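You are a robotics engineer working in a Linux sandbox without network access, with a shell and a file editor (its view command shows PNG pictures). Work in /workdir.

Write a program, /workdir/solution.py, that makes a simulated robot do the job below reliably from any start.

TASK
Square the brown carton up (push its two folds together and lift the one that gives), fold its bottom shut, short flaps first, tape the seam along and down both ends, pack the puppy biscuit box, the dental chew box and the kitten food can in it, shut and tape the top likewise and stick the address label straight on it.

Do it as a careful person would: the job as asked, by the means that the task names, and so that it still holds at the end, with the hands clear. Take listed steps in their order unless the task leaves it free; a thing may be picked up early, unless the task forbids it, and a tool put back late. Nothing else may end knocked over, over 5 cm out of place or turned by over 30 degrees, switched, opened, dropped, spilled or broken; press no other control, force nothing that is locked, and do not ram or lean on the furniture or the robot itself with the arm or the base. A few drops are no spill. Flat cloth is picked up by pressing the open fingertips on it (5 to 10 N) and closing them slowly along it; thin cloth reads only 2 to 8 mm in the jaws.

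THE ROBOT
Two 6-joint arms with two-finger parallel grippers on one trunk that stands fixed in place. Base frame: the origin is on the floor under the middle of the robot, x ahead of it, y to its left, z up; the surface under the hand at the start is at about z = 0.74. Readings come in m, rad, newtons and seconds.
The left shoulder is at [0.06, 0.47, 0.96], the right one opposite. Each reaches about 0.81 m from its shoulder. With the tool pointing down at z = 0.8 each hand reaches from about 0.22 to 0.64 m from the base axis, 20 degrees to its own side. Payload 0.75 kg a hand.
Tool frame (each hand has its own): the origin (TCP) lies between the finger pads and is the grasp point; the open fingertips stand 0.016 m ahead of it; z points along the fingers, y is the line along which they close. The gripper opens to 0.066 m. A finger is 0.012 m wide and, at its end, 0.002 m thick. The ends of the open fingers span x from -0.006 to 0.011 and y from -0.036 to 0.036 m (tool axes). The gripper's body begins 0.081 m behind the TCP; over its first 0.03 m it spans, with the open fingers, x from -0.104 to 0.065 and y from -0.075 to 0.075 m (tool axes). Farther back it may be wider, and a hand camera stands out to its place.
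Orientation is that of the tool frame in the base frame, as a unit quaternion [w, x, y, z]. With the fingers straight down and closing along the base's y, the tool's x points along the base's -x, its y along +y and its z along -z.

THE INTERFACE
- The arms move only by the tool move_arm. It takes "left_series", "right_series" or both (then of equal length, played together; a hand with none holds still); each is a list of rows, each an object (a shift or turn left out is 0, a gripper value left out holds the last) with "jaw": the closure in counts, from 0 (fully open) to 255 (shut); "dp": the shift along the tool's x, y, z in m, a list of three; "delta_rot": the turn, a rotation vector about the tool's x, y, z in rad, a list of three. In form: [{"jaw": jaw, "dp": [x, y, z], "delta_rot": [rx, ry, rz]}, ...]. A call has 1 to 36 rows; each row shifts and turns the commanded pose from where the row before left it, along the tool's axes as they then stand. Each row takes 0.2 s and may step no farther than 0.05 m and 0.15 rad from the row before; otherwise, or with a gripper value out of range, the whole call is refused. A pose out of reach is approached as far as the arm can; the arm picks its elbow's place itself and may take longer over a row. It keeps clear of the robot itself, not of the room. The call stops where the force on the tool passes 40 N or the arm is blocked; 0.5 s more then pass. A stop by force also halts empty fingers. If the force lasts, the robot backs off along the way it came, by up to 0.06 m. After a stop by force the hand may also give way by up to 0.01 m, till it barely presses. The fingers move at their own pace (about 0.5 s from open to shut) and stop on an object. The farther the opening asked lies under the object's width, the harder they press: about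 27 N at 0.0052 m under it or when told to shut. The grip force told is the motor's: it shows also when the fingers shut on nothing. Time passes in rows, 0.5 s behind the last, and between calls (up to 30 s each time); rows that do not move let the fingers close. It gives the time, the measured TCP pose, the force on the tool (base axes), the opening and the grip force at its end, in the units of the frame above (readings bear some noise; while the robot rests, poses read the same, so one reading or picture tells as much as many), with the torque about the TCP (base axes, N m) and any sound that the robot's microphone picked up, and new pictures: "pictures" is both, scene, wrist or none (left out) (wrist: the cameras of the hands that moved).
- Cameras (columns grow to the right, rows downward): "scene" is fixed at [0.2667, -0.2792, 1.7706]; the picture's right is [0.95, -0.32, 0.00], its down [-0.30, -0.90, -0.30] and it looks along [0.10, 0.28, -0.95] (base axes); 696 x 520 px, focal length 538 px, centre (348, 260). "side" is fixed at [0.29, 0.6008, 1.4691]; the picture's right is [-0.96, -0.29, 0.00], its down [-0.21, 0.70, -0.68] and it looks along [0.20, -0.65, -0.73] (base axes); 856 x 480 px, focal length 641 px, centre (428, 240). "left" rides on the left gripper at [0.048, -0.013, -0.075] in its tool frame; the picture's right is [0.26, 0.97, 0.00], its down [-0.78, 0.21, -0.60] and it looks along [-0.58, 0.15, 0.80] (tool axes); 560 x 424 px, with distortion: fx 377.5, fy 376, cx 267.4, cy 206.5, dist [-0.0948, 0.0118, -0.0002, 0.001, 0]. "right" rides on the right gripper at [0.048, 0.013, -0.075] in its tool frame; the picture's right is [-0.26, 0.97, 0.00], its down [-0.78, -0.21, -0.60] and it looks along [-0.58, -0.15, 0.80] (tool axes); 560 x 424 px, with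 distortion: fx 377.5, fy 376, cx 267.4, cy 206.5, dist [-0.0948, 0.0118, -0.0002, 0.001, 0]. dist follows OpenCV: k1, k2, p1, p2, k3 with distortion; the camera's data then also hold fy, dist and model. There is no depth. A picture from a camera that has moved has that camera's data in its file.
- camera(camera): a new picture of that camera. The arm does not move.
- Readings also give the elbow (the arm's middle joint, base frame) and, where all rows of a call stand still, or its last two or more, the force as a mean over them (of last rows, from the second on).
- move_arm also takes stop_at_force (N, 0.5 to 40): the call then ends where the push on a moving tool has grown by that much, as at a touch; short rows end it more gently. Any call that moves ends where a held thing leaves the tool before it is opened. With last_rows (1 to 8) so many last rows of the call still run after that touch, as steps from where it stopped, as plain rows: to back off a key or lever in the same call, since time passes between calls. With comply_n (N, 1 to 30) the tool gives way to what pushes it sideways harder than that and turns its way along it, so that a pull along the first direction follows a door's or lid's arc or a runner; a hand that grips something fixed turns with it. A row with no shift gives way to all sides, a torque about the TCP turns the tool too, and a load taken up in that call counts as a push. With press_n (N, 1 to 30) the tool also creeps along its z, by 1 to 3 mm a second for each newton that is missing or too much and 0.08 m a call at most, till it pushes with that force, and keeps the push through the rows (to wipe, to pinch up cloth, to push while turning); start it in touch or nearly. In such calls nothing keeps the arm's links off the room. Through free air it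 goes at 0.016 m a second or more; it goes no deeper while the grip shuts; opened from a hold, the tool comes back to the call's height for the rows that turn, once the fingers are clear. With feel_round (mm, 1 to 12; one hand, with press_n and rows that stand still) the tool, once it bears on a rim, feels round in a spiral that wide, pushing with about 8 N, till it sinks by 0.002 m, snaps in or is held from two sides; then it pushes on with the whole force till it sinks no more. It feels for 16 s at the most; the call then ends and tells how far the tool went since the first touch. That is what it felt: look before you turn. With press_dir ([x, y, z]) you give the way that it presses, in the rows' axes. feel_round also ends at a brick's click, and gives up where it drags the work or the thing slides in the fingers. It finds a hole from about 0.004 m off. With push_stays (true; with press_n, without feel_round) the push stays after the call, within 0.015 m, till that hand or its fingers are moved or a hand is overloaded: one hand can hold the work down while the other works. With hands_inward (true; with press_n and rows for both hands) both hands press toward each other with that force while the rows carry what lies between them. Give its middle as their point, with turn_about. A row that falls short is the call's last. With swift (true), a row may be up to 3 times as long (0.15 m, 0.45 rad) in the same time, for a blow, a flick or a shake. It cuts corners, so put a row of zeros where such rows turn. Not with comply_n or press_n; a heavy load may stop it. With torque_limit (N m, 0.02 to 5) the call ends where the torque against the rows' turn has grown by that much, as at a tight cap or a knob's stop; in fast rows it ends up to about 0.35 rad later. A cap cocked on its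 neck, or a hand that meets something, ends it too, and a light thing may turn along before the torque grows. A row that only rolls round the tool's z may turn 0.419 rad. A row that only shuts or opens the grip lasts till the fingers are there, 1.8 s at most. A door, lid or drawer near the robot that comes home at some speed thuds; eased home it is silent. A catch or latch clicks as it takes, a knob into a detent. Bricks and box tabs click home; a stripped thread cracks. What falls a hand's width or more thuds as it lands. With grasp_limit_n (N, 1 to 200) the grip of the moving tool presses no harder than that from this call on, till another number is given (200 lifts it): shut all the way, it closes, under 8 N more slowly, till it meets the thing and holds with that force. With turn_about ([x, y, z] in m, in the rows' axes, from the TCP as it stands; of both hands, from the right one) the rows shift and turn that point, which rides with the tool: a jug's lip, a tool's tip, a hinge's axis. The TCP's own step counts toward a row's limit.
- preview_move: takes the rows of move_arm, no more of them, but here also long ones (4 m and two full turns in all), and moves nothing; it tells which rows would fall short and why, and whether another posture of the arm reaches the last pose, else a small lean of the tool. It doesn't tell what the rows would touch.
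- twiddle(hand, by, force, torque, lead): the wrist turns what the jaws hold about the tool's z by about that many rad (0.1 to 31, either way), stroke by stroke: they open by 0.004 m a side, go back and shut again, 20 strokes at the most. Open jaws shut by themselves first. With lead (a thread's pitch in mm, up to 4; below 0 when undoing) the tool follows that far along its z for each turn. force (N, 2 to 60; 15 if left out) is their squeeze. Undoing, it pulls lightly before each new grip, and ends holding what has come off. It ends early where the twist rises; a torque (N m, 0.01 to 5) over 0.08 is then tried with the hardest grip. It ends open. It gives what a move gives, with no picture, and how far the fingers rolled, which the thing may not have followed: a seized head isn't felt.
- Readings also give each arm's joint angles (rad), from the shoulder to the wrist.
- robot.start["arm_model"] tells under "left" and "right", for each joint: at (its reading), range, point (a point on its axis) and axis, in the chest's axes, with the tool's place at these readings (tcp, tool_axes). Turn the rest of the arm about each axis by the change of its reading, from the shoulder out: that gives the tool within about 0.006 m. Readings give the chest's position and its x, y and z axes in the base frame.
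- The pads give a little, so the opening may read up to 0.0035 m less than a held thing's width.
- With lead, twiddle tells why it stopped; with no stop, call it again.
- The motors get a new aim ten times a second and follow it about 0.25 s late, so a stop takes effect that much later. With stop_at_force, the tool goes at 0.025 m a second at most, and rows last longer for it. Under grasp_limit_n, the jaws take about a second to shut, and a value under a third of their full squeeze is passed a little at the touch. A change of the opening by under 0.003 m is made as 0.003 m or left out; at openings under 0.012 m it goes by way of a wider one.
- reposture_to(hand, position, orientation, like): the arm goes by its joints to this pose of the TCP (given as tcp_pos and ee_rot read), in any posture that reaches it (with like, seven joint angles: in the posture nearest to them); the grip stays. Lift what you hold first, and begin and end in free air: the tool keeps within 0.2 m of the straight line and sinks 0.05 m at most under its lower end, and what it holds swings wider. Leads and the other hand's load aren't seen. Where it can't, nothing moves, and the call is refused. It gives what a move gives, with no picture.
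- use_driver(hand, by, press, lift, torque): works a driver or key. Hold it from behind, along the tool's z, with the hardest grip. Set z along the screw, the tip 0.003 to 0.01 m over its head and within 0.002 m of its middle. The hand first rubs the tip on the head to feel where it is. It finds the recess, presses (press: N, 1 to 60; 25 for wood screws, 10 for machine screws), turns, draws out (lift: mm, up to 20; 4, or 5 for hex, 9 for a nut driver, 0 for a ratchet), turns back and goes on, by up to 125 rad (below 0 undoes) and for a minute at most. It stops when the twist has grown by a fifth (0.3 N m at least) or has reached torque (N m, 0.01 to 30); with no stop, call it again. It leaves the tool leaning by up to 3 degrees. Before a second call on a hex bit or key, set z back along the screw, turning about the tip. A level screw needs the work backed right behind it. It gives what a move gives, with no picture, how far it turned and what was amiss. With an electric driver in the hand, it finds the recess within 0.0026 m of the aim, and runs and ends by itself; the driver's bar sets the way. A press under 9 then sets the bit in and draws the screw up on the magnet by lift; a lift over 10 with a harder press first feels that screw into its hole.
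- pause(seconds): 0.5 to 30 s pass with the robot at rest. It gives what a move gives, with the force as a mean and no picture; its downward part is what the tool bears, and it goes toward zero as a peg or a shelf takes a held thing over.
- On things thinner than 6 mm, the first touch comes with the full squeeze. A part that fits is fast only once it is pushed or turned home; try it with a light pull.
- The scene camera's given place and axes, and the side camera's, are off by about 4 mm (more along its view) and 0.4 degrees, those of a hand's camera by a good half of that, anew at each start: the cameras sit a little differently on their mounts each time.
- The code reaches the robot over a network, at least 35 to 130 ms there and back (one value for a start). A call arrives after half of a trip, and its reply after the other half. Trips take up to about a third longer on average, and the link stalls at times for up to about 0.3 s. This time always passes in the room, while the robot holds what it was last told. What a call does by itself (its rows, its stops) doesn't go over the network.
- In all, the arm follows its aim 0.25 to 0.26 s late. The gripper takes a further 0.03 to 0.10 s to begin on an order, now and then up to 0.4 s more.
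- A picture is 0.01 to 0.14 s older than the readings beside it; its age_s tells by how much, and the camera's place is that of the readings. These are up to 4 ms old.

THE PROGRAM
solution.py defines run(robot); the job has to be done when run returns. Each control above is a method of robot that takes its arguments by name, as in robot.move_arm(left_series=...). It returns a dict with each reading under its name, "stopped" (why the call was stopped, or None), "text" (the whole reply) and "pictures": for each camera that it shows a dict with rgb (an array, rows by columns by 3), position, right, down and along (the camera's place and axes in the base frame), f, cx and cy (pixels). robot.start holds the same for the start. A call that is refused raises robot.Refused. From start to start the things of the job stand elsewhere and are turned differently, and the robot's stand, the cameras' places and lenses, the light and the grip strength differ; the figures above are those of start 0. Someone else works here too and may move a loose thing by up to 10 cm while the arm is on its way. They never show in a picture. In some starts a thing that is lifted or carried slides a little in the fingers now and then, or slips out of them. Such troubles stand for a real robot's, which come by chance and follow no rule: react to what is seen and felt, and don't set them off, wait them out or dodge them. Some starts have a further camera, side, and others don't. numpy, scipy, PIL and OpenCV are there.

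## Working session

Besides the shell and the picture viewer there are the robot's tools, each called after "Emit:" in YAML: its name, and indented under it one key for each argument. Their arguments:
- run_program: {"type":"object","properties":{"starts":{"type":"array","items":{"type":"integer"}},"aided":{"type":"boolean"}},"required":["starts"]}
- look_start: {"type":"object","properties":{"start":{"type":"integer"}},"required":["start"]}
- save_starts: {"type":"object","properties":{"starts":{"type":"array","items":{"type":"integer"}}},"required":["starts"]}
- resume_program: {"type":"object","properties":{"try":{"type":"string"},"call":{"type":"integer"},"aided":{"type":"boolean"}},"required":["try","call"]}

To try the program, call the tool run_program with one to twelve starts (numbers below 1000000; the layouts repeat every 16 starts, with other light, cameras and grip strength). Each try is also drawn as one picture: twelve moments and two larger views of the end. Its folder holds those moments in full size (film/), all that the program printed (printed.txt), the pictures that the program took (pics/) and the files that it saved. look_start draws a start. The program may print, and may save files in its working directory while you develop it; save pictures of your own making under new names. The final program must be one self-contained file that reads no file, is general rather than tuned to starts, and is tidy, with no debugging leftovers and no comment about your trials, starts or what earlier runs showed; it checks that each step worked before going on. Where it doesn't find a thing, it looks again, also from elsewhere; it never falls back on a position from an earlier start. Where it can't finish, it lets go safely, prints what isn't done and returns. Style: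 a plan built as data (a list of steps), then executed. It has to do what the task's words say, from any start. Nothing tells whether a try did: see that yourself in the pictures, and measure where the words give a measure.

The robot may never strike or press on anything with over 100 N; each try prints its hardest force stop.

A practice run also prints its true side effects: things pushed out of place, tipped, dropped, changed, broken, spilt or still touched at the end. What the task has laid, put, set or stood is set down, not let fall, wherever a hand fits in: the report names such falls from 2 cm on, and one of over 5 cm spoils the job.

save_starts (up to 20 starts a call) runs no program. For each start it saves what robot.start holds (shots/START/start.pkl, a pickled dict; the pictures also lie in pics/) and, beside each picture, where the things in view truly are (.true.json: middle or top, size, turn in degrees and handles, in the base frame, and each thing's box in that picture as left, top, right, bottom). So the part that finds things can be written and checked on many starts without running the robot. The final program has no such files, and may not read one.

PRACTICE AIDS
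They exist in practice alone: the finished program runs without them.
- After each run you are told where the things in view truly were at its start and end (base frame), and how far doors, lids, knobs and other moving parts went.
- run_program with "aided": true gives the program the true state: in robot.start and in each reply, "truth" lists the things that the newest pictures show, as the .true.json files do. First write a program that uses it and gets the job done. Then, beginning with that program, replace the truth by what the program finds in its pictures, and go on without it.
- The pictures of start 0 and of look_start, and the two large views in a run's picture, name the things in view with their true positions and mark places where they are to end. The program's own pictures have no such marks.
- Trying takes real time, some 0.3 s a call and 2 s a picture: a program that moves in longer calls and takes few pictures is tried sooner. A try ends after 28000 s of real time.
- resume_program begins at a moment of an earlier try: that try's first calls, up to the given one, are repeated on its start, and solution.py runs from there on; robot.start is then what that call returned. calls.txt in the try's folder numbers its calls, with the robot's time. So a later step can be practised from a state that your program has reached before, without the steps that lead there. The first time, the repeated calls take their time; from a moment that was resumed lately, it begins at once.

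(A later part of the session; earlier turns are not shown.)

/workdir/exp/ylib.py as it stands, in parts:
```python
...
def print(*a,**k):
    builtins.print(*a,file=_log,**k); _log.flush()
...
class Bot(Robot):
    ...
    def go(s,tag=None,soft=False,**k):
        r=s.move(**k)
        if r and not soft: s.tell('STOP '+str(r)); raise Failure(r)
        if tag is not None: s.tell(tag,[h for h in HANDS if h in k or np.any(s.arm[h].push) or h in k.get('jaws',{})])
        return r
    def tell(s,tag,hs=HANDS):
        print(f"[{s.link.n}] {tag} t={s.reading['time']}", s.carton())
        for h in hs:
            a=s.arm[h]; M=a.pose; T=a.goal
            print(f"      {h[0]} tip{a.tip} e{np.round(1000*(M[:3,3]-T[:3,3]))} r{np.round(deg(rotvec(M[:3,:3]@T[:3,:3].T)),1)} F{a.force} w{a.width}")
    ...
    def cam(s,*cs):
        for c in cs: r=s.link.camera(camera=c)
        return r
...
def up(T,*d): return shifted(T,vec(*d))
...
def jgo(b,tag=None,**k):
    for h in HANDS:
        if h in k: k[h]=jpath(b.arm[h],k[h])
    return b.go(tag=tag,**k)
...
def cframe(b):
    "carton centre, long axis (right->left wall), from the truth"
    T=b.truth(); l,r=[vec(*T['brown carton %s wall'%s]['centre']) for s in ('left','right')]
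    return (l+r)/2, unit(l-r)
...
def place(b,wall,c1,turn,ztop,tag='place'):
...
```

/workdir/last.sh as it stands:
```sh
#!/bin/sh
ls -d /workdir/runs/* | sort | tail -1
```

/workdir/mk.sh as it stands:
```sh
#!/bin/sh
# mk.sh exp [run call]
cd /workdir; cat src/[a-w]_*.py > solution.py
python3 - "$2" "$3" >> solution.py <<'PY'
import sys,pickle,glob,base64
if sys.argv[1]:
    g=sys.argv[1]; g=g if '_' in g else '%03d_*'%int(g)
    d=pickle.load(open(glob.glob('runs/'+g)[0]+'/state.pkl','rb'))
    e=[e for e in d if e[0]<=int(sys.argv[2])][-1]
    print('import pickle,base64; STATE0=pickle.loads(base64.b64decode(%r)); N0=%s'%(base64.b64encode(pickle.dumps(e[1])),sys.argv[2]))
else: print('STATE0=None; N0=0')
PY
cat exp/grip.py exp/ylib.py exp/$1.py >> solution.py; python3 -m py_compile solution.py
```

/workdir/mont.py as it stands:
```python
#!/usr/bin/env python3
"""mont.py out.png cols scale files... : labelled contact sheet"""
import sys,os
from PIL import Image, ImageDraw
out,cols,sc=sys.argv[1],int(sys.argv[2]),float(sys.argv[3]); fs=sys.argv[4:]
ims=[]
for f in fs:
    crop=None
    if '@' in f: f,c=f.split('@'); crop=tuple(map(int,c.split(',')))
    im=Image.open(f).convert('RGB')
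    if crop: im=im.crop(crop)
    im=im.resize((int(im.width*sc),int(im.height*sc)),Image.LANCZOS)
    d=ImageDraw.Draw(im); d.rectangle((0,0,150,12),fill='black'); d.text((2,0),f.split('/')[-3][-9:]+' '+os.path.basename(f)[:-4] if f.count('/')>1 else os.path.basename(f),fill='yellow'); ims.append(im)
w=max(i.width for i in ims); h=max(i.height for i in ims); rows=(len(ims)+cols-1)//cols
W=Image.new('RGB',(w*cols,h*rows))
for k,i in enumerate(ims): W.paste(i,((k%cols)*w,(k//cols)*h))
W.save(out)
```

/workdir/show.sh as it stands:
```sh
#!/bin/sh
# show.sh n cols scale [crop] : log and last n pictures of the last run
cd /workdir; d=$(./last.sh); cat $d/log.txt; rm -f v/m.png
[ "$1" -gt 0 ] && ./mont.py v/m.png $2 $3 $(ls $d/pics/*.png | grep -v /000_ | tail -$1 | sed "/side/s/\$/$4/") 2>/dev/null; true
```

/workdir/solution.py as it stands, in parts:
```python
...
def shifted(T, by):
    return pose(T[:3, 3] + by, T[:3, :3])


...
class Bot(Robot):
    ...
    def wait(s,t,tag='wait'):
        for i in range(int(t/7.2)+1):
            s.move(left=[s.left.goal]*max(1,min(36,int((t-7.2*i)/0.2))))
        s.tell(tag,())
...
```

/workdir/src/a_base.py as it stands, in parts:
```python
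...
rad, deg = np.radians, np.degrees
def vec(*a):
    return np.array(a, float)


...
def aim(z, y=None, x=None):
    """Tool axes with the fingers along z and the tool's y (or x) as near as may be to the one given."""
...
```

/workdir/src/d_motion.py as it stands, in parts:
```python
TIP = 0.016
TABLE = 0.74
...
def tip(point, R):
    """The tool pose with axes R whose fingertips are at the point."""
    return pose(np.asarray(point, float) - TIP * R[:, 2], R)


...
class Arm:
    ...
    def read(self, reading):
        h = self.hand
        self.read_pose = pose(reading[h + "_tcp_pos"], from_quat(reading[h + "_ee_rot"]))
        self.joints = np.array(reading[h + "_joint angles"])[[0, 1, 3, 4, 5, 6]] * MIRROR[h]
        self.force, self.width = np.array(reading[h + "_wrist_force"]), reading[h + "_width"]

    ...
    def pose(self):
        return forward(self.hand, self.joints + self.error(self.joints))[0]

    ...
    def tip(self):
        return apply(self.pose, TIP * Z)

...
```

View /workdir/v/m.png

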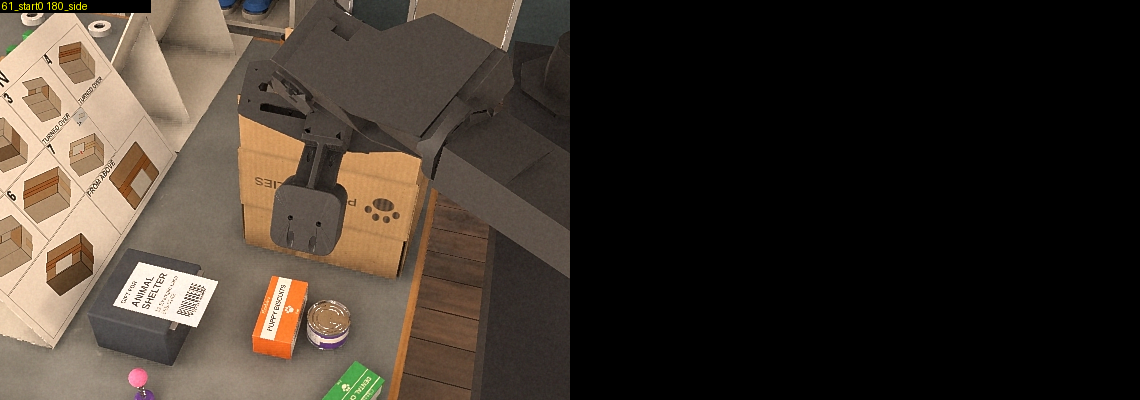

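```bash
cd /workdir; cat > exp/e47.py <<'E'
def main(b):
    c,t=cframe(b); n=np.cross(Z,-t); print(c,n,t)
    def edge(h,a,pitch,out=0.0,along=0.0):
        s=1 if h=='left' else -1; P=c+s*n*0.087+along*t; P[2]=0.927
        p=rad(pitch); R=aim(-Z*math.sin(p)-s*n*math.cos(p),x=-Z)
        a=rad(a); E=P+0.086*(Z*math.cos(a)-s*n*math.sin(a))+Z*(out+0.002*math.sin(a))
        return pose(E-R@vec(0.011,0,TIP-0.025),R)
    def F(h,f,pitch):
        s=1 if h=='left' else -1; k=rad(18-pitch); return {h:f*(-Z*math.cos(k)-s*n*math.sin(k))}
    jgo(b,'',left=edge('left',0,4,out=0.04))
    b.go('on',left=edge('left',0,4),speed=0.006)
    b.go('6',push=F('left',6,4))
    for a,f in ((5,8),(10,10),(15,12),(15,15)): b.go(f'a{a}',left=edge('left',a,4),push=F('left',f,4),speed=0.004)
    R=aim(-Z,x=n)
    def sp(e,z): p=c+t*e*0.055-n*0.025; p[2]=z; return tip(p,R)
    jgo(b,right=sp(-1,1.06))
    b.go('far',right=sp(-1,0.945)); b.go('far',right=sp(-1,0.915),push={'right':-4*Z},speed=0.005); b.cam('side')
    b.go('up',right=sp(-1,0.955),push={'right':0*Z},speed=0.008)
    b.go('near',right=sp(1,0.955)); b.go('near',right=sp(1,0.915),push={'right':-4*Z},speed=0.005)
    for a,f in ((22,12),(30,10),(40,8)): b.go(f'a{a}',left=edge('left',a,4),push=F('left',f,4),speed=0.004)
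    b.cam('side')
    b.go('up',right=sp(1,1.06),push={'right':0*Z}); b.go(right=up(b.right.goal,0,-0.2,0))
    for a,p in ((50,12),(60,20),(75,35),(88,45)): b.go(f'a{a}',left=edge('left',a,p),push={'left':-6*Z},speed=0.006)
    b.cam('side')
E
./mk.sh e47 60 133
```

```text
(no output)
```

Emit:
resume_program:
  try: "runs/060_start0"
  call: 134
  aided: true

```text
start 0: the program ran to its end; ended at 361 s after 7 calls; force stops 0; side effects: wj carton back bottom is still touched; picture: runs/062_start0/film.png
truly, at the start (base frame, m): brown carton middle [0.46, -0.113, 0.742], turned -90.0 degrees; puppy biscuit box middle [0.445, 0.137, 0.759], turned -86.0 degrees; brown carton inside top [0.415, -0.113, 0.828], turned -90.0 degrees; dental chew box middle [0.316, 0.192, 0.756], turned 68.0 degrees; kitten food can middle [0.369, 0.095, 0.759], turned -88.0 degrees; address label middle [0.575, 0.147, 0.815], turned -90.0 degrees; brown carton left bottom flap middle [0.37, -0.077, 0.749], turned to 0.0 degrees (shut 90.0, open 0.0); brown carton front bottom flap middle [0.366, -0.113, 0.742], turned to 0.0 degrees (shut 90.0, open 0.0); brown carton left wall middle [0.46, -0.077, 0.749], turned to 2.0 degrees (shut 90.0, open 0.0); orange ball middle [0.327, 0.301, 0.762], turned -90.0 degrees; brown carton back bottom flap middle [0.366, -0.282, 0.752], turned to 0.0 degrees (shut 90.0, open 0.0); blue ball middle [0.389, 0.301, 0.762], turned -90.0 degrees; brown carton back wall middle [0.46, -0.282, 0.752], turned to 178.0 degrees (shut 90.0, open 0.0); brown carton left top flap middle [0.55, -0.077, 0.749], turned to 0.0 degrees (shut 90.0, open 0.0); brown carton front top flap middle [0.554, -0.113, 0.742], turned to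 0.0 degrees (shut 90.0, open 0.0); thumb nut middle [0.47, 0.27, 0.747], turned -90.0 degrees
truly, at the end (base frame, m): brown carton middle [0.408, -0.208, 0.876], turned -1.0 degrees; puppy biscuit box middle [0.434, 0.099, 0.759], turned -87.0 degrees; brown carton inside top [0.41, -0.121, 0.921], turned -1.0 degrees; dental chew box middle [0.316, 0.192, 0.756], turned 68.0 degrees; kitten food can middle [0.369, 0.095, 0.759], turned -88.0 degrees; address label middle [0.575, 0.147, 0.815], turned -90.0 degrees; brown carton back bottom flap middle [0.413, -0.042, 0.969], turned to 11.1 degrees (shut 90.0, open 0.0); brown carton left bottom flap middle [0.331, -0.12, 0.931], turned to 79.6 degrees (shut 90.0, open 0.0); brown carton right bottom flap middle [0.49, -0.122, 0.931], turned to 79.8 degrees (shut 90.0, open 0.0); brown carton front bottom flap middle [0.408, -0.208, 0.97], turned to 0.1 degrees (shut 90.0, open 0.0); brown carton back wall middle [0.413, -0.034, 0.876], turned to 90.5 degrees (shut 90.0, open 0.0); brown carton left wall middle [0.289, -0.119, 0.876], turned to 89.5 degrees (shut 90.0, open 0.0); brown carton right wall middle [0.533, -0.123, 0.876], turned to 89.5 degrees (shut 90.0, open 0.0); brown carton back top flap middle [0.413, -0.032, 0.783], turned to -2.3 degrees (shut 90.0, open 0.0); brown carton left top flap middle [0.289, -0.119, 0.787], turned to -0.0 degrees (shut 90.0, open 0.0); brown carton right top flap middle [0.533, -0.123, 0.787], turned to 0.0 degrees (shut 90.0, open 0.0)
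truly, parts that move: brown carton left bottom flap turns from 90 (shut) to 0 (open) degrees: 0 at the start, 0 to 79.7 on the way, 79.6 at the end; brown carton front bottom flap turns from 90 (shut) to 0 (open) degrees: 0 at the start, 0 to 0.1 on the way, 0.1 at the end; brown carton left wall turns from 90 (shut) to 0 (open) degrees: 2 at the start, 2 to 89.5 on the way, 89.5 at the end; brown carton back bottom flap turns from 90 (shut) to 0 (open) degrees: 0 at the start, -1.4 to 11.1 on the way, 11.1 at the end; brown carton back wall turns from 90 (shut) to 0 (open) degrees: 178 at the start, 90.5 to 178 on the way, 90.5 at the end; brown carton left top flap turns from 90 (shut) to 0 (open) degrees: 0 at the start, 0 to 0 on the way, -0 at the end; brown carton front top flap turns from 90 (shut) to 0 (open) degrees: 0 at the start, 0 to 0.8 on the way, 0.8 at the end; brown carton right bottom flap turns from 90 (shut) to 0 (open) degrees: 79.5 at the start, 79.5 to 79.8 on the way, 79.8 at the end
```

```bash
cd /workdir; ./show.sh 3 3 0.8 @150,0,720,400
```

```text
[ 0.408 -0.116  0.876] [ 0.016  1.    -0.   ] [-1.     0.016  0.   ]
[134]  t=354.0 C[0.403, -0.203, 0.876] yaw-1.0 tilt90 bw=92.3 lbf=79.7 lw=87.7 rbf=79.5 rw=87.7 
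      l tip[ 0.409 -0.055  1.064] e[-1.  0.  1.] r[-0.   0.3  0.2] F[-2.4  2.7  0.9] w0.0
[135] on t=356.0 C[0.403, -0.203, 0.876] yaw-1.0 tilt90 bw=92.3 lbf=79.7 lw=87.7 rbf=79.5 rw=87.7 
      l tip[ 0.409 -0.055  1.025] e[-1. -0.  3.] r[-0.3  0.1  0.1] F[-0.3 -0.6  3.6] w0.0
[136] 6 t=357.2 C[0.403, -0.203, 0.876] yaw-1.0 tilt90 bw=92.2 lbf=79.6 lw=87.8 rbf=79.5 rw=87.8 
      l tip[ 0.409 -0.055  1.026] e[-1. -0.  3.] r[-0.7  0.   0.2] F[ 2.   0.  10.4] w0.0
[137] a5 t=358.2 C[0.404, -0.205, 0.876] yaw-1.0 tilt90 bbf=2.7 bw=91.9 lbf=79.6 lw=88.1 rbf=79.5 rw=88.1 
      l tip[ 0.409 -0.062  1.026] e[-1. -0.  3.] r[-0.5  0.   0.2] F[-2.   3.8 12. ] w0.0
[138] a10 t=359.2 C[0.406, -0.207, 0.876] yaw-1.0 tilt90 bbf=6.6 bw=91.3 lbf=79.6 lw=88.7 rbf=79.6 rw=88.7 
      l tip[ 0.409 -0.07   1.025] e[-0.  0.  4.] r[-0.5 -0.   0. ] F[-1.   3.  13.6] w0.0
[139] a15 t=360.2 C[0.408, -0.208, 0.876] yaw-1.0 tilt90 bbf=10.3 btf=-2.2 bw=90.7 lbf=79.6 lw=89.3 rbf=79.8 rw=89.3 
      l tip[ 0.409 -0.076  1.024] e[-0.  1.  4.] r[-0.4 -0.2  0.3] F[-0.6  3.3 16.1] w0.0
[140] a15 t=361.1 C[0.408, -0.208, 0.876] yaw-1.0 tilt90 bbf=11.1 btf=-2.3 bw=90.5 lbf=79.6 lw=89.5 rbf=79.8 rw=89.5 
      l tip[ 0.409 -0.078  1.024] e[-1. -1.  4.] r[-0.5 -0.1  0.3] F[-0.7  3.  19.4] w0.0
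FAIL no posture right [ 0.463 -0.142  1.076]
```

View /workdir/v/m.png

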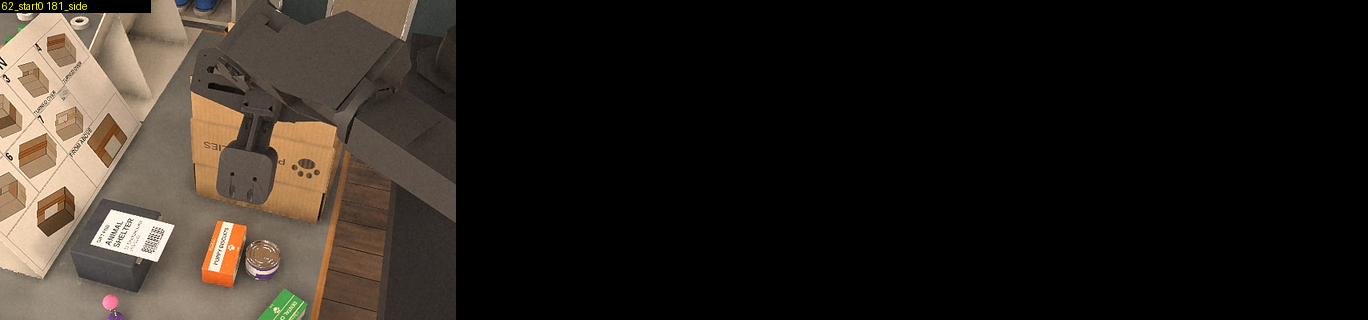

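```bash
cd /workdir; python3 - <<'E'
s=open('exp/e47.py').read()
s=s.replace("jgo(b,right=sp(-1,1.06))","jgo(b,right=up(sp(1,1.045),0,-0.1,0)); b.go(right=[sp(1,1.04),sp(1,0.96)])")
s=s.replace("b.go('far',right=sp(-1,0.945))","b.go('far',right=sp(-1,0.955))").replace("sp(1,1.06)","sp(1,1.04)")
open('exp/e47.py','w').write(s)
E
./mk.sh e47 60 133
```

```text
(no output)
```

Emit:
resume_program:
  try: "runs/060_start0"
  call: 134
  aided: true

```text
start 0: the program ran to its end; ended at 394 s after 26 calls; force stops 0; side effects: wj carton back bottom is still touched; picture: runs/063_start0/film.png
truly, at the start (base frame, m): brown carton middle [0.46, -0.113, 0.742], turned -90.0 degrees; puppy biscuit box middle [0.445, 0.137, 0.759], turned -86.0 degrees; brown carton inside top [0.415, -0.113, 0.828], turned -90.0 degrees; dental chew box middle [0.316, 0.192, 0.756], turned 68.0 degrees; kitten food can middle [0.369, 0.095, 0.759], turned -88.0 degrees; address label middle [0.575, 0.147, 0.815], turned -90.0 degrees; brown carton left bottom flap middle [0.37, -0.077, 0.749], turned to 0.0 degrees (shut 90.0, open 0.0); brown carton front bottom flap middle [0.366, -0.113, 0.742], turned to 0.0 degrees (shut 90.0, open 0.0); brown carton left wall middle [0.46, -0.077, 0.749], turned to 2.0 degrees (shut 90.0, open 0.0); orange ball middle [0.327, 0.301, 0.762], turned -90.0 degrees; brown carton back bottom flap middle [0.366, -0.282, 0.752], turned to 0.0 degrees (shut 90.0, open 0.0); blue ball middle [0.389, 0.301, 0.762], turned -90.0 degrees; brown carton back wall middle [0.46, -0.282, 0.752], turned to 178.0 degrees (shut 90.0, open 0.0); brown carton left top flap middle [0.55, -0.077, 0.749], turned to 0.0 degrees (shut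 90.0, open 0.0); brown carton front top flap middle [0.554, -0.113, 0.742], turned to 0.0 degrees (shut 90.0, open 0.0); thumb nut middle [0.47, 0.27, 0.747], turned -90.0 degrees
truly, at the end (base frame, m): brown carton middle [0.413, -0.198, 0.876], turned -2.0 degrees; puppy biscuit box middle [0.434, 0.099, 0.759], turned -87.0 degrees; brown carton inside top [0.416, -0.111, 0.921], turned -2.0 degrees; dental chew box middle [0.316, 0.192, 0.756], turned 68.0 degrees; kitten food can middle [0.369, 0.095, 0.759], turned -88.0 degrees; address label middle [0.575, 0.147, 0.815], turned -90.0 degrees; brown carton back bottom flap middle [0.41, -0.068, 0.927], turned to 90.3 degrees (shut 90.0, open 0.0); brown carton left bottom flap middle [0.334, -0.107, 0.923], turned to 90.0 degrees (shut 90.0, open 0.0); brown carton front bottom flap middle [0.413, -0.199, 0.97], turned to -1.1 degrees (shut 90.0, open 0.0); brown carton right bottom flap middle [0.491, -0.115, 0.923], turned to 90.0 degrees (shut 90.0, open 0.0); brown carton back wall middle [0.412, -0.024, 0.876], turned to 87.9 degrees (shut 90.0, open 0.0); brown carton left wall middle [0.29, -0.107, 0.876], turned to 92.1 degrees (shut 90.0, open 0.0); brown carton right wall middle [0.534, -0.115, 0.876], turned to 92.1 degrees (shut 90.0, open 0.0); brown carton front top flap middle [0.413, -0.198, 0.783], turned to 0.3 degrees (shut 90.0, open 0.0); brown carton back top flap middle [0.412, -0.028, 0.783], turned to 4.5 degrees (shut 90.0, open 0.0); brown carton left top flap middle [0.29, -0.107, 0.786], turned to -0.0 degrees (shut 90.0, open 0.0)
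truly, parts that move: brown carton left bottom flap turns from 90 (shut) to 0 (open) degrees: 0 at the start, 0 to 102.6 on the way, 90 at the end; brown carton front bottom flap turns from 90 (shut) to 0 (open) degrees: 0 at the start, -1.1 to 0.1 on the way, -1.1 at the end; brown carton left wall turns from 90 (shut) to 0 (open) degrees: 2 at the start, 2 to 92.2 on the way, 92.1 at the end; brown carton back bottom flap turns from 90 (shut) to 0 (open) degrees: 0 at the start, -1.4 to 90.3 on the way, 90.3 at the end; brown carton back wall turns from 90 (shut) to 0 (open) degrees: 178 at the start, 87.7 to 178 on the way, 87.9 at the end; brown carton left top flap turns from 90 (shut) to 0 (open) degrees: 0 at the start, 0 to 0 on the way, -0 at the end; brown carton front top flap turns from 90 (shut) to 0 (open) degrees: 0 at the start, -0.9 to 1.9 on the way, 0.3 at the end; brown carton right bottom flap turns from 90 (shut) to 0 (open) degrees: 79.5 at the start, 79.5 to 102.1 on the way, 90 at the end
```

```bash
cd /workdir; ./show.sh 3 3 0.8 @150,0,720,400 | tail -n +14
```

```text
[140] a15 t=361.1 C[0.408, -0.208, 0.876] yaw-1.0 tilt90 bbf=11.0 btf=-2.4 bw=90.5 lbf=79.6 lw=89.5 rbf=79.8 rw=89.5 
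      l tip[ 0.409 -0.077  1.024] e[ 0. -0.  4.] r[-0.7 -0.2  0.2] F[ 1.6  1.4 18.8] w0.0
[143] far t=371.8 C[0.409, -0.208, 0.876] yaw-1.0 tilt90 bbf=11.9 btf=-2.4 bw=90.4 lbf=79.6 lw=89.6 rbf=80.0 rw=89.6 
      l tip[ 0.409 -0.079  1.023] e[-0. -2.  3.] r[-0.5 -0.   0.4] F[ 1.3  0.8 18.6] w0.0
      r tip[ 0.465 -0.146  0.956] e[ 2. -4.  1.] r[-0.  -0.2 -0.2] F[-3.7 -4.  -1.7] w0.0
[144] far t=374.0 C[0.409, -0.208, 0.876] yaw-1.0 tilt90 bbf=11.9 btf=-2.4 bw=90.4 lbf=79.6 lw=89.6 rbf=101.6 rw=89.6 
      l tip[ 0.409 -0.079  1.024] e[-0. -2.  4.] r[-0.6 -0.1  0.4] F[ 2.6  0.6 18.8] w0.0
      r tip[ 0.464 -0.146  0.913] e[ 1. -4. -2.] r[-0.2  0.4 -0.2] F[0.5 0.2 2. ] w0.0
[146] up t=375.8 C[0.409, -0.208, 0.876] yaw-1.0 tilt90 bbf=11.9 btf=-2.4 bw=90.4 lbf=79.6 lw=89.6 rbf=80.0 rw=89.6 
      l tip[ 0.409 -0.079  1.024] e[-0. -2.  4.] r[-0.6 -0.1  0.4] F[ 2.7  1.8 20.2] w0.0
      r tip[ 0.464 -0.145  0.959] e[ 1. -3.  4.] r[ 0.4 -0.3 -0.1] F[-0.2  0.  -1.3] w0.0
[147] near t=377.4 C[0.409, -0.208, 0.876] yaw-1.0 tilt90 bbf=12.0 btf=-2.4 bw=90.4 lbf=79.6 lw=89.6 rbf=80.0 rw=89.6 
      l tip[ 0.409 -0.079  1.024] e[-0. -2.  4.] r[-0.5 -0.2  0.4] F[ 2.3  0.3 19.8] w0.0
      r tip[ 0.354 -0.142  0.96 ] e[ 1. -2.  5.] r[ 0.2 -0.6  0. ] F[3.  2.8 0.2] w0.0
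[148] near t=379.6 C[0.409, -0.208, 0.876] yaw-1.0 tilt90 bbf=12.0 btf=-2.4 bw=90.4 lbf=101.4 lw=89.6 rbf=80.0 rw=89.6 
      l tip[ 0.409 -0.079  1.024] e[-0. -2.  4.] r[-0.5 -0.2  0.4] F[ 1.2  0.5 19.1] w0.0
      r tip[ 0.352 -0.143  0.913] e[-1. -3. -2.] r[-0.3  0.1 -0.1] F[0.4 0.1 2.6] w0.0
[149] a22 t=380.9 C[0.41, -0.209, 0.876] yaw-1.0 tilt90 bbf=16.8 btf=-2.8 bw=89.7 lbf=101.8 lw=90.3 rbf=80.3 rw=90.3 
      l tip[ 0.408 -0.087  1.021] e[-1.  0.  4.] r[-0.4 -0.2  0.3] F[ 0.1  2.9 17.6] w0.0
      r tip[ 0.353 -0.143  0.913] e[-0. -3. -2.] r[-0.3 -0.1 -0. ] F[1.  1.3 2.2] w0.0
[150] a30 t=382.1 C[0.411, -0.21, 0.876] yaw-2.0 tilt90 bbf=24.6 btf=-2.8 bw=88.6 ftf=1.6 lbf=102.2 lw=91.4 rbf=80.9 rw=91.4 
      l tip[ 0.407 -0.099  1.018] e[-2. -1.  6.] r[-0.7 -0.1 -0.1] F[-0.1  0.8 14.6] w0.0
      r tip[ 0.352 -0.143  0.913] e[-1. -3. -2.] r[-0.3 -0.  -0. ] F[1.6 0.6 2. ] w0.0
[151] a40 t=383.6 C[0.413, -0.21, 0.876] yaw-2.0 tilt90 bbf=33.2 btf=-2.8 bw=87.7 ftf=1.9 lbf=102.6 lw=92.2 rbf=82.0 rw=92.3 
      l tip[ 0.406 -0.111  1.013] e[-3. -1.  9.] r[-0.9 -0.1 -0.2] F[-1.8  3.1 14.3] w0.0
      r tip[ 0.353 -0.144  0.912] e[-1. -3. -3.] r[-0.4  0.   0. ] F[0.  0.5 1. ] w0.0
[153] up t=385.3 C[0.413, -0.208, 0.876] yaw-2.0 tilt90 bbf=35.5 btf=-1.6 bw=87.8 lbf=102.6 lw=92.2 rbf=82.6 rw=92.2 
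      l tip[ 0.406 -0.112  1.009] e[-3. -2.  6.] r[-0.6 -0.  -0.1] F[-0.8  0.6 12.4] w0.0
      r tip[ 0.353 -0.143  1.04 ] e[ 0. -3.  0.] r[-0.1 -0.3 -0.1] F[-2.4 -3.3 -1.4] w0.0
[155] a50 t=388.8 C[0.413, -0.209, 0.876] yaw-2.0 tilt90 bbf=43.9 btf=-2.0 bw=87.7 ftf=1.7 lbf=102.5 lw=92.2 rbf=84.3 rw=92.3 
      l tip[ 0.406 -0.123  0.999] e[-2. -2.  9.] r[-0.9 -0.3 -0.2] F[-2.9  3.8 10.7] w0.0
[156] a60 t=390.0 C[0.413, -0.199, 0.876] yaw-2.0 tilt90 bbf=62.8 btf=4.4 bw=87.9 lbf=89.1 lw=92.1 rbf=87.1 rw=92.1 
      l tip[ 0.406 -0.132  0.972] e[-3. -1. -2.] r[-0.1  0.2 -0.2] F[-1.3  2.2  5.5] w0.0
[157] a75 t=391.9 C[0.413, -0.197, 0.876] yaw-2.0 tilt90 bbf=81.1 btf=5.9 bw=87.9 lbf=89.5 lw=92.1 rbf=88.9 rw=92.1 
      l tip[ 0.406 -0.138  0.937] e[-2.  1. -9.] r[ 1.   0.7 -0. ] F[-1.6  2.8  3.9] w0.0
[158] a88 t=393.3 C[0.413, -0.198, 0.876] yaw-2.0 tilt90 bbf=90.3 btf=4.5 bw=87.9 lbf=90.0 lw=92.1 rbf=90.0 rw=92.1 
      l tip[ 0.405 -0.14   0.918] e[-3.  1. -5.] r[ 0.3  0.3 -0.4] F[-3.5  3.7  7.3] w0.0
```

View /workdir/v/m.png

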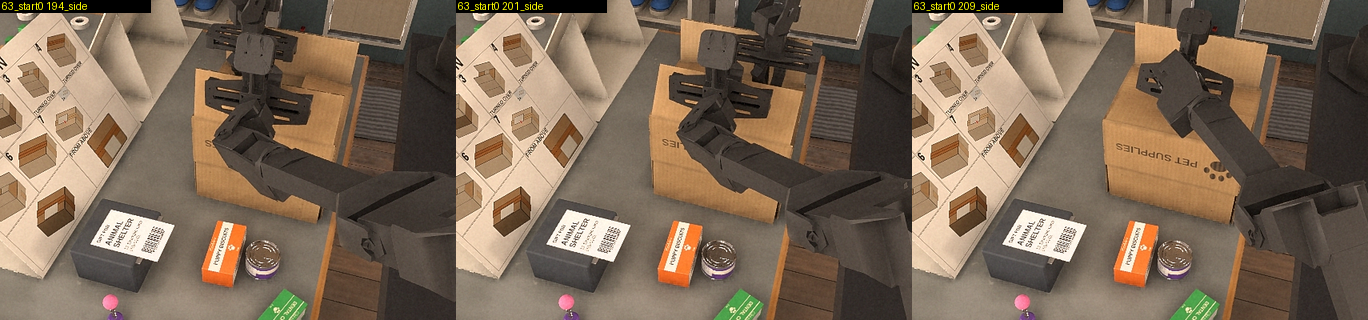

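```bash
cd /workdir; tail -2 runs/063_start0/calls.txt; for r in 038 039 041; do echo == $r; sed -n '/^def main/,$p' runs/${r}_start0/solution.py; done; tail -12 runs/038_start0/log.txt | cut -c1-400
cat > exp/e48.py <<'E'
def main(b):
    c,t=cframe(b); n=np.cross(Z,-t); print(c,n,t)
    def edge(h,a,pitch,out=0.0,along=0.0,back=0.025):
        s=1 if h=='left' else -1; P=c+s*n*0.087+along*t; P[2]=0.927
        p=rad(pitch); R=aim(-Z*math.sin(p)-s*n*math.cos(p),x=-Z)
        a=rad(a); E=P+0.086*(Z*math.cos(a)-s*n*math.sin(a))+Z*(out+0.002*math.sin(a))
        return pose(E-R@vec(0.003+0.32*back,0,TIP-back),R)
    def F(h,f,pitch):
        s=1 if h=='left' else -1; k=rad(18-pitch); return {h:f*(-Z*math.cos(k)-s*n*math.sin(k))}
    L=edge('left',88,45,back=0); b.go('left back',left=shifted(L,n*0.025-t*0.05),speed=0.006)
    jgo(b,'',right=edge('right',0,4,out=0.04,along=0.05))
    b.go('on',right=edge('right',0,4,along=0.05),speed=0.006)
    for a,p,f,k in ((0,4,6,.025),(10,4,10,.025),(20,4,10,.025),(35,4,9,.025),(50,12,7,.02),(60,20,6,.01),(75,35,5,-0.005),(88,45,6,-0.02)): b.go(f'a{a}',right=edge('right',a,p,along=0.05,back=k),push=F('right',f,min(p,18)),speed=0.005)
    b.cam('side'); b.wait(30)
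    b.go(right=up(b.right.goal,0,-0.02,0.07),left=up(b.left.goal,0,0.02,0.07),push={'left':0*Z,'right':0*Z},speed=0.008)
    b.go(right=up(b.right.goal,0,-0.1,0.02),left=up(b.left.goal,-0.05,0.15,0.02)); b.wait(2); b.cam('side')
E
./mk.sh e48 63 159
```

```text
159 393.3 s move_arm
160 393.4 s camera
== 038
def main(b):
    cal0(b)
    for h in HANDS: b.anchor(h)
    G=pose([0.382,-0.541,0.769],rz(rad(5))); u,v,w=G[:3,:3].T
    t=rad(15); H=pose([0.056,0,-0.009],aim(vec(math.sin(t),0,-math.cos(t)),x=-X)); b.mem['H']=H
    T=G@H
    jgo(b,None,right=up(T,0,0,0.09),left=pose([0.35,0.1,1.0],aim([0,-0.6,-1],x=[0,-1,0])),jaws={'right':0.04})
    b.go('down',right=T,speed=0.012)
    b.go(jaws={'right':0},right=[T]*6); b.tell('shut',('right',)); print(b.reading['right_finger_force'])
    b.cam('right','side'); print(names(b))
    b.right.load=(0.2,apply(inv(H),[0.12,0.02,0]))
    b.go('lift',right=up(T,0,0,0.01),speed=0.005)
    b.right.load=(0.45,apply(inv(H),[0.12,0.02,0]))
    b.go('lift',right=up(T,0,0,0.04),speed=0.005); b.wait(1); b.cam('right','side'); print(names(b), b.reading['right_moment'])
    b.go('lift',right=up(T,0,0.02,0.16),speed=0.01); b.wait(1); b.cam('right','side'); print(names(b), b.reading['right_moment'])
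    b.go('turn',right=gun_at([0.5,-0.3,0.82],0,-X)@H,speed=0.012,turn=0.06); b.wait(1); b.cam('right','side','scene','left'); print(names(b)); b.tell('hang')
== 039
def main(b):
    u=unit([0,0.322,-0.946]); G=pose([0.532,-0.319,1.04],np.column_stack([u,X,np.cross(u,X)]))
    H=inv(G)@b.right.pose; b.mem['H']=H; b.right.load=(0.45,apply(inv(H),[0.12,0.02,0])); print(H)
    L=tip([0.45,-0.06,0.751],aim([0,-0.55,-1],x=[0,1,0]))
    jgo(b,None,left=up(L,0,0,0.06)); b.go('pin',left=L,speed=0.01); b.go('pin',push={'left':[0,0,-8]})
    g=lambda x,z,l: gun_at([x,-0.30,z],rad(l),-X)@H
    b.go('over',right=g(0.49,0.80,10),speed=0.012,turn=0.06); b.cam('left'); print(names(b))
    z=0.755+0.0125
    b.go('touch',right=g(0.49,z,10),speed=0.004); b.go('press',push={'right':[0,0,-6]}); b.cam('left'); print(names(b))
    for x in (0.46,0.43,0.40):
        b.go('drag',right=g(x,z,10),speed=0.005); print(b.reading['right_moment'])
    b.cam('left','scene'); print(names(b))
    for l in (-10,-25,-35):
        b.go(f'lean {l}',right=g(0.40,z,l),speed=0.01,turn=0.05); print(b.reading['right_moment'])
    b.cam('left'); print(names(b))
    b.go('lift',right=g(0.39,z+0.02,-35),push={'right':[0,0,0]},speed=0.004); b.cam('left')
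    b.go('lift',right=g(0.37,z+0.05,-35),speed=0.004); b.cam('left');print(names(b))
== 041
def main(b):
    H=b.mem['H']
    L=b.left.goal
    b.go(left=[up(L,0,0,0.02),up(L,0,0.045,0.02),up(L,0,0.045,0)],push={'left':[0,0,0]},speed=0.015); b.go(push={'left':[0,0,-8]})
    def stroke(p0,p1,t,l,tag):
        g=lambda p,dz: gun_at(vec(*p)+vec(0,0,0.0125+dz),rad(l),t)@H
        b.go(right=g(p0,0.04),speed=0.025); b.go(right=g(p0,0),speed=0.008); b.go(tag+' press',push={'right':[0,0,-13]})
        b.go(tag,right=g(p1,0),speed=0.006)
        b.go(tag+' lift',right=g(p1,0.04),push={'right':[0,0,0]},speed=0.008); b.cam('scene')
    stroke((0.49,-0.115,0.749),(0.36,-0.115,0.749),-X,20,'A')
    stroke((0.38,-0.115,0.749),(0.49,-0.115,0.749),-X,20,'C')
    stroke((0.57,-0.39,0.751),(0.57,-0.22,0.751),Y,20,'B')
    b.go(right=up(b.right.goal,-0.1,-0.15,0.05)); b.cam('scene','side')
{'red tape gun': {'centre': [0.484, -0.519, 0.802], 'size': [0.307, 0.125, 0.058], 'yaw': 5.0, 'tilt': 13, 'foot_top_z': [0.738, 0.866], 'handles': [[0.395, -0.543, 0.824]]}} [-0.11, 0.12, 0.03]
[13] lift t=19.5 C[0.46, -0.113, 0.742] yaw-90.0 tilt0 bw=178.0 lw=2.0 
      r tip[ 0.445 -0.518  0.908] e[ 3. -2.  3.] r[-0.1 -0.6  0.2] F[-0.1 -1.  -6.9] w0.0218
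[14] wait t=21.1 C[0.46, -0.113, 0.742] yaw-90.0 tilt0 bw=178.0 lw=2.0 
{'red tape gun': {'centre': [0.484, -0.5, 0.918], 'size': [0.307, 0.125, 0.058], 'yaw': 5.0, 'tilt': 19, 'foot_top_z': [0.841, 0.995], 'handles': [[0.397, -0.524, 0.948]]}} [-0.1, 0.22, 0.03]
[17] turn t=29.4 C[0.46, -0.113, 0.742] yaw-90.0 tilt0 bw=178.0 rw=2.0 
      r tip[ 0.531 -0.276  0.995] e[-0. -0. -3.] r[-0.2  0.2  0.6] F[ 3.7 -0.7 -4.8] w0.0218
[18] wait t=31.0 C[0.46, -0.113, 0.742] yaw-90.0 tilt0 bw=178.0 rw=2.0 
{'red tape gun': {'centre': [0.548, -0.289, 0.952], 'size': [0.307, 0.125, 0.058], 'yaw': 92.0, 'tilt': 109, 'foot_top_z': [0.796, 1.107], 'handles': [[0.532, -0.319, 1.04]]}}
[22] hang t=31.0 C[0.46, -0.113, 0.742] yaw-90.0 tilt0 bw=178.0 rw=2.0 
      l tip[0.351 0.092 0.99 ] e[1. 0. 3.] r[-0.6 -0.4  0. ] F[ 0.7 -1.1 -0.1] w0.066
      r tip[ 0.531 -0.276  0.995] e[ 1. -0. -2.] r[-0.1  0.1  0.4] F[ 3.2 -0.2 -4.8] w0.0218
```

Emit:
resume_program:
  try: "runs/063_start0"
  call: 160
  aided: true

```text
start 0: the program ran to its end; ended at 461 s after 22 calls; force stops 0; side effects: none; picture: runs/064_start0/film.png
truly, at the start (base frame, m): brown carton middle [0.46, -0.113, 0.742], turned -90.0 degrees; puppy biscuit box middle [0.445, 0.137, 0.759], turned -86.0 degrees; brown carton inside top [0.415, -0.113, 0.828], turned -90.0 degrees; dental chew box middle [0.316, 0.192, 0.756], turned 68.0 degrees; kitten food can middle [0.369, 0.095, 0.759], turned -88.0 degrees; address label middle [0.575, 0.147, 0.815], turned -90.0 degrees; brown carton left bottom flap middle [0.37, -0.077, 0.749], turned to 0.0 degrees (shut 90.0, open 0.0); brown carton front bottom flap middle [0.366, -0.113, 0.742], turned to 0.0 degrees (shut 90.0, open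 0.0); brown carton left wall middle [0.46, -0.077, 0.749], turned to 2.0 degrees (shut 90.0, open 0.0); orange ball middle [0.327, 0.301, 0.762], turned -90.0 degrees; brown carton back bottom flap middle [0.366, -0.282, 0.752], turned to 0.0 degrees (shut 90.0, open 0.0); blue ball middle [0.389, 0.301, 0.762], turned -90.0 degrees; brown carton back wall middle [0.46, -0.282, 0.752], turned to 178.0 degrees (shut 90.0, open 0.0); brown carton left top flap middle [0.55, -0.077, 0.749], turned to 0.0 degrees (shut 90.0, open 0.0); brown carton front top flap middle [0.554, -0.113, 0.742], turned to 0.0 degrees (shut 90.0, open 0.0); thumb nut middle [0.47, 0.27, 0.747], turned -90.0 degrees
truly, at the end (base frame, m): brown carton middle [0.452, -0.127, 0.876], turned -7.0 degrees; puppy biscuit box middle [0.436, 0.107, 0.759], turned -89.0 degrees; brown carton inside top [0.463, -0.041, 0.921], turned -7.0 degrees; dental chew box middle [0.316, 0.192, 0.756], turned 68.0 degrees; kitten food can middle [0.369, 0.095, 0.759], turned -88.0 degrees; address label middle [0.575, 0.147, 0.815], turned -90.0 degrees; brown carton back bottom flap middle [0.467, 0.013, 0.955], turned to 49.7 degrees (shut 90.0, open 0.0); brown carton left bottom flap middle [0.384, -0.03, 0.925], turned to 88.0 degrees (shut 90.0, open 0.0); brown carton back wall middle [0.472, 0.046, 0.876], turned to 89.2 degrees (shut 90.0, open 0.0); brown carton front bottom flap middle [0.452, -0.126, 0.97], turned to 1.5 degrees (shut 90.0, open 0.0); brown carton left wall middle [0.341, -0.025, 0.876], turned to 90.8 degrees (shut 90.0, open 0.0); brown carton right bottom flap middle [0.54, -0.051, 0.926], turned to 86.5 degrees (shut 90.0, open 0.0); brown carton back top flap middle [0.471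, 0.044, 0.783], turned to 2.0 degrees (shut 90.0, open 0.0); brown carton left top flap middle [0.341, -0.025, 0.787], turned to -0.0 degrees (shut 90.0, open 0.0); brown carton front top flap middle [0.452, -0.127, 0.783], turned to 0.1 degrees (shut 90.0, open 0.0); label feeder middle [0.601, 0.147, 0.777], turned -90.0 degrees
truly, parts that move: brown carton left bottom flap turns from 90 (shut) to 0 (open) degrees: 0 at the start, 0 to 102.6 on the way, 88 at the end; brown carton front bottom flap turns from 90 (shut) to 0 (open) degrees: 0 at the start, -1.1 to 2.1 on the way, 1.5 at the end; brown carton left wall turns from 90 (shut) to 0 (open) degrees: 2 at the start, 2 to 92.2 on the way, 90.8 at the end; brown carton back bottom flap turns from 90 (shut) to 0 (open) degrees: 0 at the start, -1.4 to 90.3 on the way, 49.7 at the end; brown carton back wall turns from 90 (shut) to 0 (open) degrees: 178 at the start, 87.7 to 178 on the way, 89.2 at the end; brown carton left top flap turns from 90 (shut) to 0 (open) degrees: 0 at the start, 0 to 0 on the way, -0 at the end; brown carton front top flap turns from 90 (shut) to 0 (open) degrees: 0 at the start, -0.9 to 1.9 on the way, 0.1 at the end; brown carton right bottom flap turns from 90 (shut) to 0 (open) degrees: 79.5 at the start, 79.5 to 102.1 on the way, 86.5 at the end
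```

```bash
cd /workdir; ./show.sh 2 2 1 @150,0,720,400
```

```text
[ 0.412 -0.111  0.876] [ 0.033  0.999 -0.   ] [-0.999  0.033  0.   ]
[160] left back t=396.7 C[0.458, -0.148, 0.876] yaw-2.0 tilt90 bbf=86.2 btf=2.6 bw=89.5 lbf=89.5 lw=90.5 rbf=89.5 rw=90.5 
      l tip[ 0.455 -0.09   0.924] e[ -8.  -2. -10.] r[ 0.8  0.6 -0.5] F[-1.9  0.8  3.8] w0.0
[162]  t=407.5 C[0.458, -0.148, 0.876] yaw-2.0 tilt90 bbf=86.9 btf=2.6 bw=89.5 lbf=89.6 lw=90.5 rbf=89.5 rw=90.5 
      l tip[ 0.455 -0.089  0.923] e[ -7.  -1. -11.] r[ 0.9  0.7 -0.4] F[-1.6 -0.2  2.4] w0.0
      r tip[ 0.36  -0.172  1.064] e[ 0. -1.  2.] r[ 0.2  0.  -0.3] F[0.  0.9 1.6] w0.0
[163] on t=409.5 C[0.458, -0.148, 0.876] yaw-2.0 tilt90 bbf=87.0 btf=2.6 bw=89.5 lbf=89.6 lw=90.5 rbf=89.5 rw=90.5 
      l tip[ 0.455 -0.089  0.923] e[ -7.  -1. -11.] r[ 0.9  0.6 -0.4] F[-2.3  0.4  4.2] w0.0
      r tip[ 0.36  -0.173  1.023] e[ 0. -2.  1.] r[-0.1 -0.1 -0.2] F[-0.2  1.1  1.3] w0.0
[164] a0 t=410.5 C[0.458, -0.148, 0.876] yaw-2.0 tilt90 bbf=87.0 btf=2.6 bw=89.5 lbf=89.6 lw=90.5 rbf=89.5 rw=90.5 
      l tip[ 0.455 -0.089  0.923] e[ -7.  -1. -11.] r[ 0.9  0.6 -0.4] F[-1.4 -0.5  3.4] w0.0
      r tip[ 0.36  -0.173  1.014] e[-0. -3. -8.] r[-0.9  0.5 -0.3] F[ 0.1 -0.1  1. ] w0.0
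[165] a10 t=411.8 C[0.458, -0.148, 0.876] yaw-2.0 tilt90 bbf=87.1 btf=2.6 bw=89.5 lbf=89.6 lw=90.5 rbf=89.5 rw=90.5 
      l tip[ 0.455 -0.089  0.923] e[ -7.  -1. -11.] r[ 0.9  0.6 -0.4] F[-1.5 -0.7  2.8] w0.0
      r tip[ 0.355 -0.157  1.006] e[ -5.  -1. -15.] r[-1.9  1.1  0.8] F[-2.3 -0.6  0. ] w0.0
[166] a20 t=413.1 C[0.458, -0.148, 0.876] yaw-2.0 tilt90 bbf=87.1 btf=2.6 bw=89.5 lbf=89.6 lw=90.5 rbf=89.5 rw=90.5 
      l tip[ 0.455 -0.089  0.922] e[ -7.  -1. -12.] r[ 0.9  0.7 -0.4] F[-1.   0.8  3.2] w0.0
      r tip[ 0.355 -0.143  1.001] e[ -6.  -1. -16.] r[-2.   1.4  0.7] F[-1.6 -2.   0.7] w0.0
[167] a35 t=414.7 C[0.454, -0.135, 0.876] yaw-5.0 tilt90 bbf=82.9 btf=2.4 bw=89.2 fbf=1.8 lbf=89.4 lw=90.8 rbf=89.2 rw=90.8 
      l tip[ 0.457 -0.088  0.922] e[ -5.   0. -12.] r[ 1.   0.7 -0.3] F[-1.3 -0.1  3.6] w0.0
      r tip[ 0.356 -0.124  0.992] e[ -5.  -3. -15.] r[-2.1  1.3  0.6] F[-3.  -1.6  1.2] w0.0
[168] a50 t=416.4 C[0.452, -0.127, 0.876] yaw-7.0 tilt90 bbf=79.7 btf=3.2 bw=89.0 fbf=2.1 lbf=89.3 lw=91.0 rbf=88.9 rw=91.0 
      l tip[ 0.458 -0.087  0.922] e[ -4.   1. -12.] r[ 1.   0.7 -0.1] F[-1.7  0.   3.2] w0.0
      r tip[ 0.359 -0.113  0.981] e[-3. -4. -8.] r[-1.   0.2  0.3] F[-0.4 -0.9 -1.8] w0.0
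[169] a60 t=417.6 C[0.452, -0.126, 0.876] yaw-7.0 tilt90 bbf=79.5 btf=3.2 bw=89.0 lbf=89.3 lw=91.0 rbf=88.9 rw=91.0 
      l tip[ 0.458 -0.087  0.922] e[ -4.   1. -12.] r[ 1.   0.7 -0.1] F[-0.8  0.3  1.9] w0.0
      r tip[ 0.36  -0.114  0.966] e[-2. -4. -8.] r[-1.   0.5 -0.2] F[-0.1  0.6 -2.7] w0.0
[170] a75 t=419.1 C[0.452, -0.126, 0.876] yaw-7.0 tilt90 bbf=79.6 btf=3.2 bw=89.0 lbf=89.3 lw=91.0 rbf=88.9 rw=91.0 
      l tip[ 0.458 -0.087  0.922] e[ -4.   1. -12.] r[ 1.   0.7 -0.1] F[-1.  -0.8  2.9] w0.0
      r tip[ 0.36  -0.121  0.948] e[-2. -4. -7.] r[-0.6  0.2  0.3] F[ 0.6  0.6 -2.3] w0.0
[171] a88 t=420.3 C[0.452, -0.126, 0.876] yaw-7.0 tilt90 bbf=79.6 btf=3.2 bw=89.0 lbf=89.3 lw=91.0 rbf=88.9 rw=91.0 
      l tip[ 0.458 -0.087  0.922] e[ -4.   1. -12.] r[ 1.   0.7 -0.1] F[ 0.6 -0.9  2.9] w0.0
      r tip[ 0.359 -0.132  0.937] e[-2. -4. -7.] r[-0.6  0.5 -0.2] F[-0.3 -0.4 -2. ] w0.0
[177] wait t=453.5 C[0.452, -0.126, 0.876] yaw-7.0 tilt90 bbf=80.7 btf=3.2 bw=89.0 lbf=89.4 lw=91.0 rbf=89.0 rw=91.0 
[180] wait t=460.8 C[0.452, -0.127, 0.876] yaw-7.0 tilt90 bbf=49.7 btf=2.0 bw=89.2 lbf=88.0 lw=90.8 rbf=86.5 rw=90.8 
```

View /workdir/v/m.png

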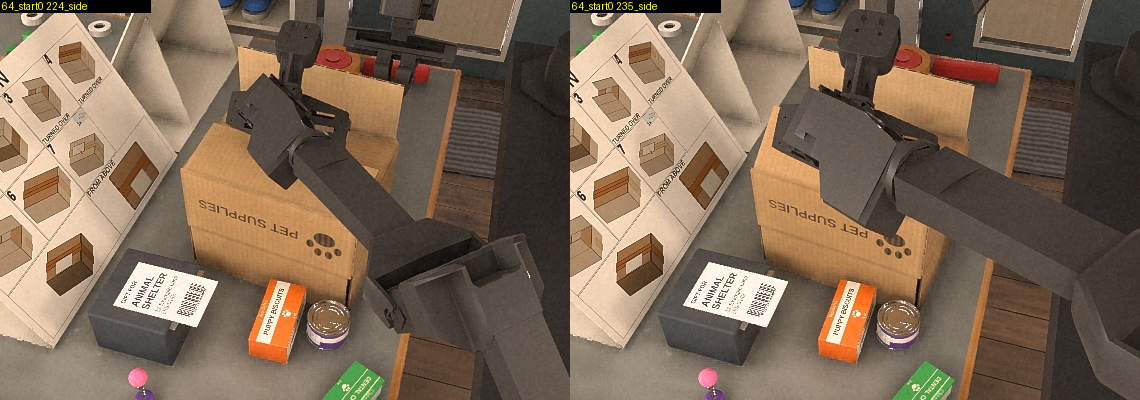

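```bash
cd /workdir; cat >> exp/ylib.py <<'E'
def kframe(b,toward=X):
    c,t=cframe(b); t=t*np.sign(t@toward); return pose([c[0],c[1],TABLE],np.column_stack([t,np.cross(Z,t),Z]))
def edge(K,s,a,pitch,out=0.0,along=0.0,back=0.025,hz=0.187):
    p=rad(pitch); R=aim(-Z*math.sin(p)-s*Y*math.cos(p),x=-Z)
    a=rad(a); E=vec(along,s*0.087,hz)+0.086*(Z*math.cos(a)-s*Y*math.sin(a))+Z*(out+0.002*math.sin(a))
    return K@pose(E-R@vec(0.003+0.32*max(back,0),0,TIP-max(back,0))+s*Y*max(-back,0),R)
def eforce(K,s,f,pitch):
    k=rad(18-min(pitch,18)); return K[:3,:3]@(f*(-Z*math.cos(k)-s*Y*math.sin(k)))
E
cat > exp/e49.py <<'E'
def main(b):
    b.go(left=up(b.left.goal,0,0.1,0))
    place(b,-Y,vec(0.41,-0.12,0.876),rad(-19),1.012)
    b.go(right=up(b.right.goal,0,-0.05,0.0),jaws={'right':0})
    K=kframe(b); print(K)
    def go(h,s,rows,tag):
        for a,p,f,k in rows: b.go(**{h:edge(K,s,a,p,back=k)},push={h:eforce(K,s,f,p)},speed=0.005)
        b.tell(tag,(h,))
    jgo(b,left=edge(K,1,0,4,out=0.04)); b.go(left=edge(K,1,0,4),speed=0.006)
    go('left',1,((0,4,6,.025),(12,4,12,.025),(24,4,14,.025)),'jam')
    def sp(e,z): return K@tip([e*0.055,-0.025,z],aim(-Z,x=Y))
    jgo(b,right=sp(-1,0.30)); b.go(right=[sp(-1,0.22),sp(1,0.215)])
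    b.go('far',right=sp(1,0.175),push={'right':-4*Z},speed=0.005)
    b.go('up',right=sp(1,0.215),push={'right':0*Z},speed=0.008)
    b.go(right=sp(-1,0.215)); b.go('near',right=sp(-1,0.175),push={'right':-4*Z},speed=0.005)
    go('left',1,((35,4,10,.025),(45,4,8,.025)),'past')
    b.go(right=sp(-1,0.30),push={'right':0*Z}); b.go(right=up(b.right.goal,-0.04,-0.14,0))
    rest=((55,12,7,.02),(65,22,6,.015),(78,35,6,0.008),(90,45,7,0.0))
    go('left',1,rest,'shut'); b.wait(5)
    go('left',1,((78,35,2,0.008),(65,22,0,.015),(50,15,0,.02),(35,15,0,.02)),'off'); b.go(left=up(b.left.goal,0,0.1,0.03))
    K=kframe(b)
    jgo(b,right=edge(K,-1,0,4,out=0.04)); b.go(right=edge(K,-1,0,4),speed=0.006)
    go('right',-1,((0,4,6,.025),(12,4,12,.025),(24,4,11,.025),(35,4,10,.025)),'35'); 
    go('right',-1,((45,4,8,.02),(55,20,7,.012),(65,30,6,.005)),'65'); b.cam('side')
    go('right',-1,((78,38,6,-0.005),(90,45,7,-0.012)),'shut'); b.wait(5)
    go('right',-1,((78,35,2,0.0),(65,22,0,.005),(50,15,0,.01),(35,15,0,.01)),'off'); b.go('',right=up(b.right.goal,0,-0.1,0.03))
    b.cam('side')
E
./mk.sh e49 60 133
```

```text
(no output)
```

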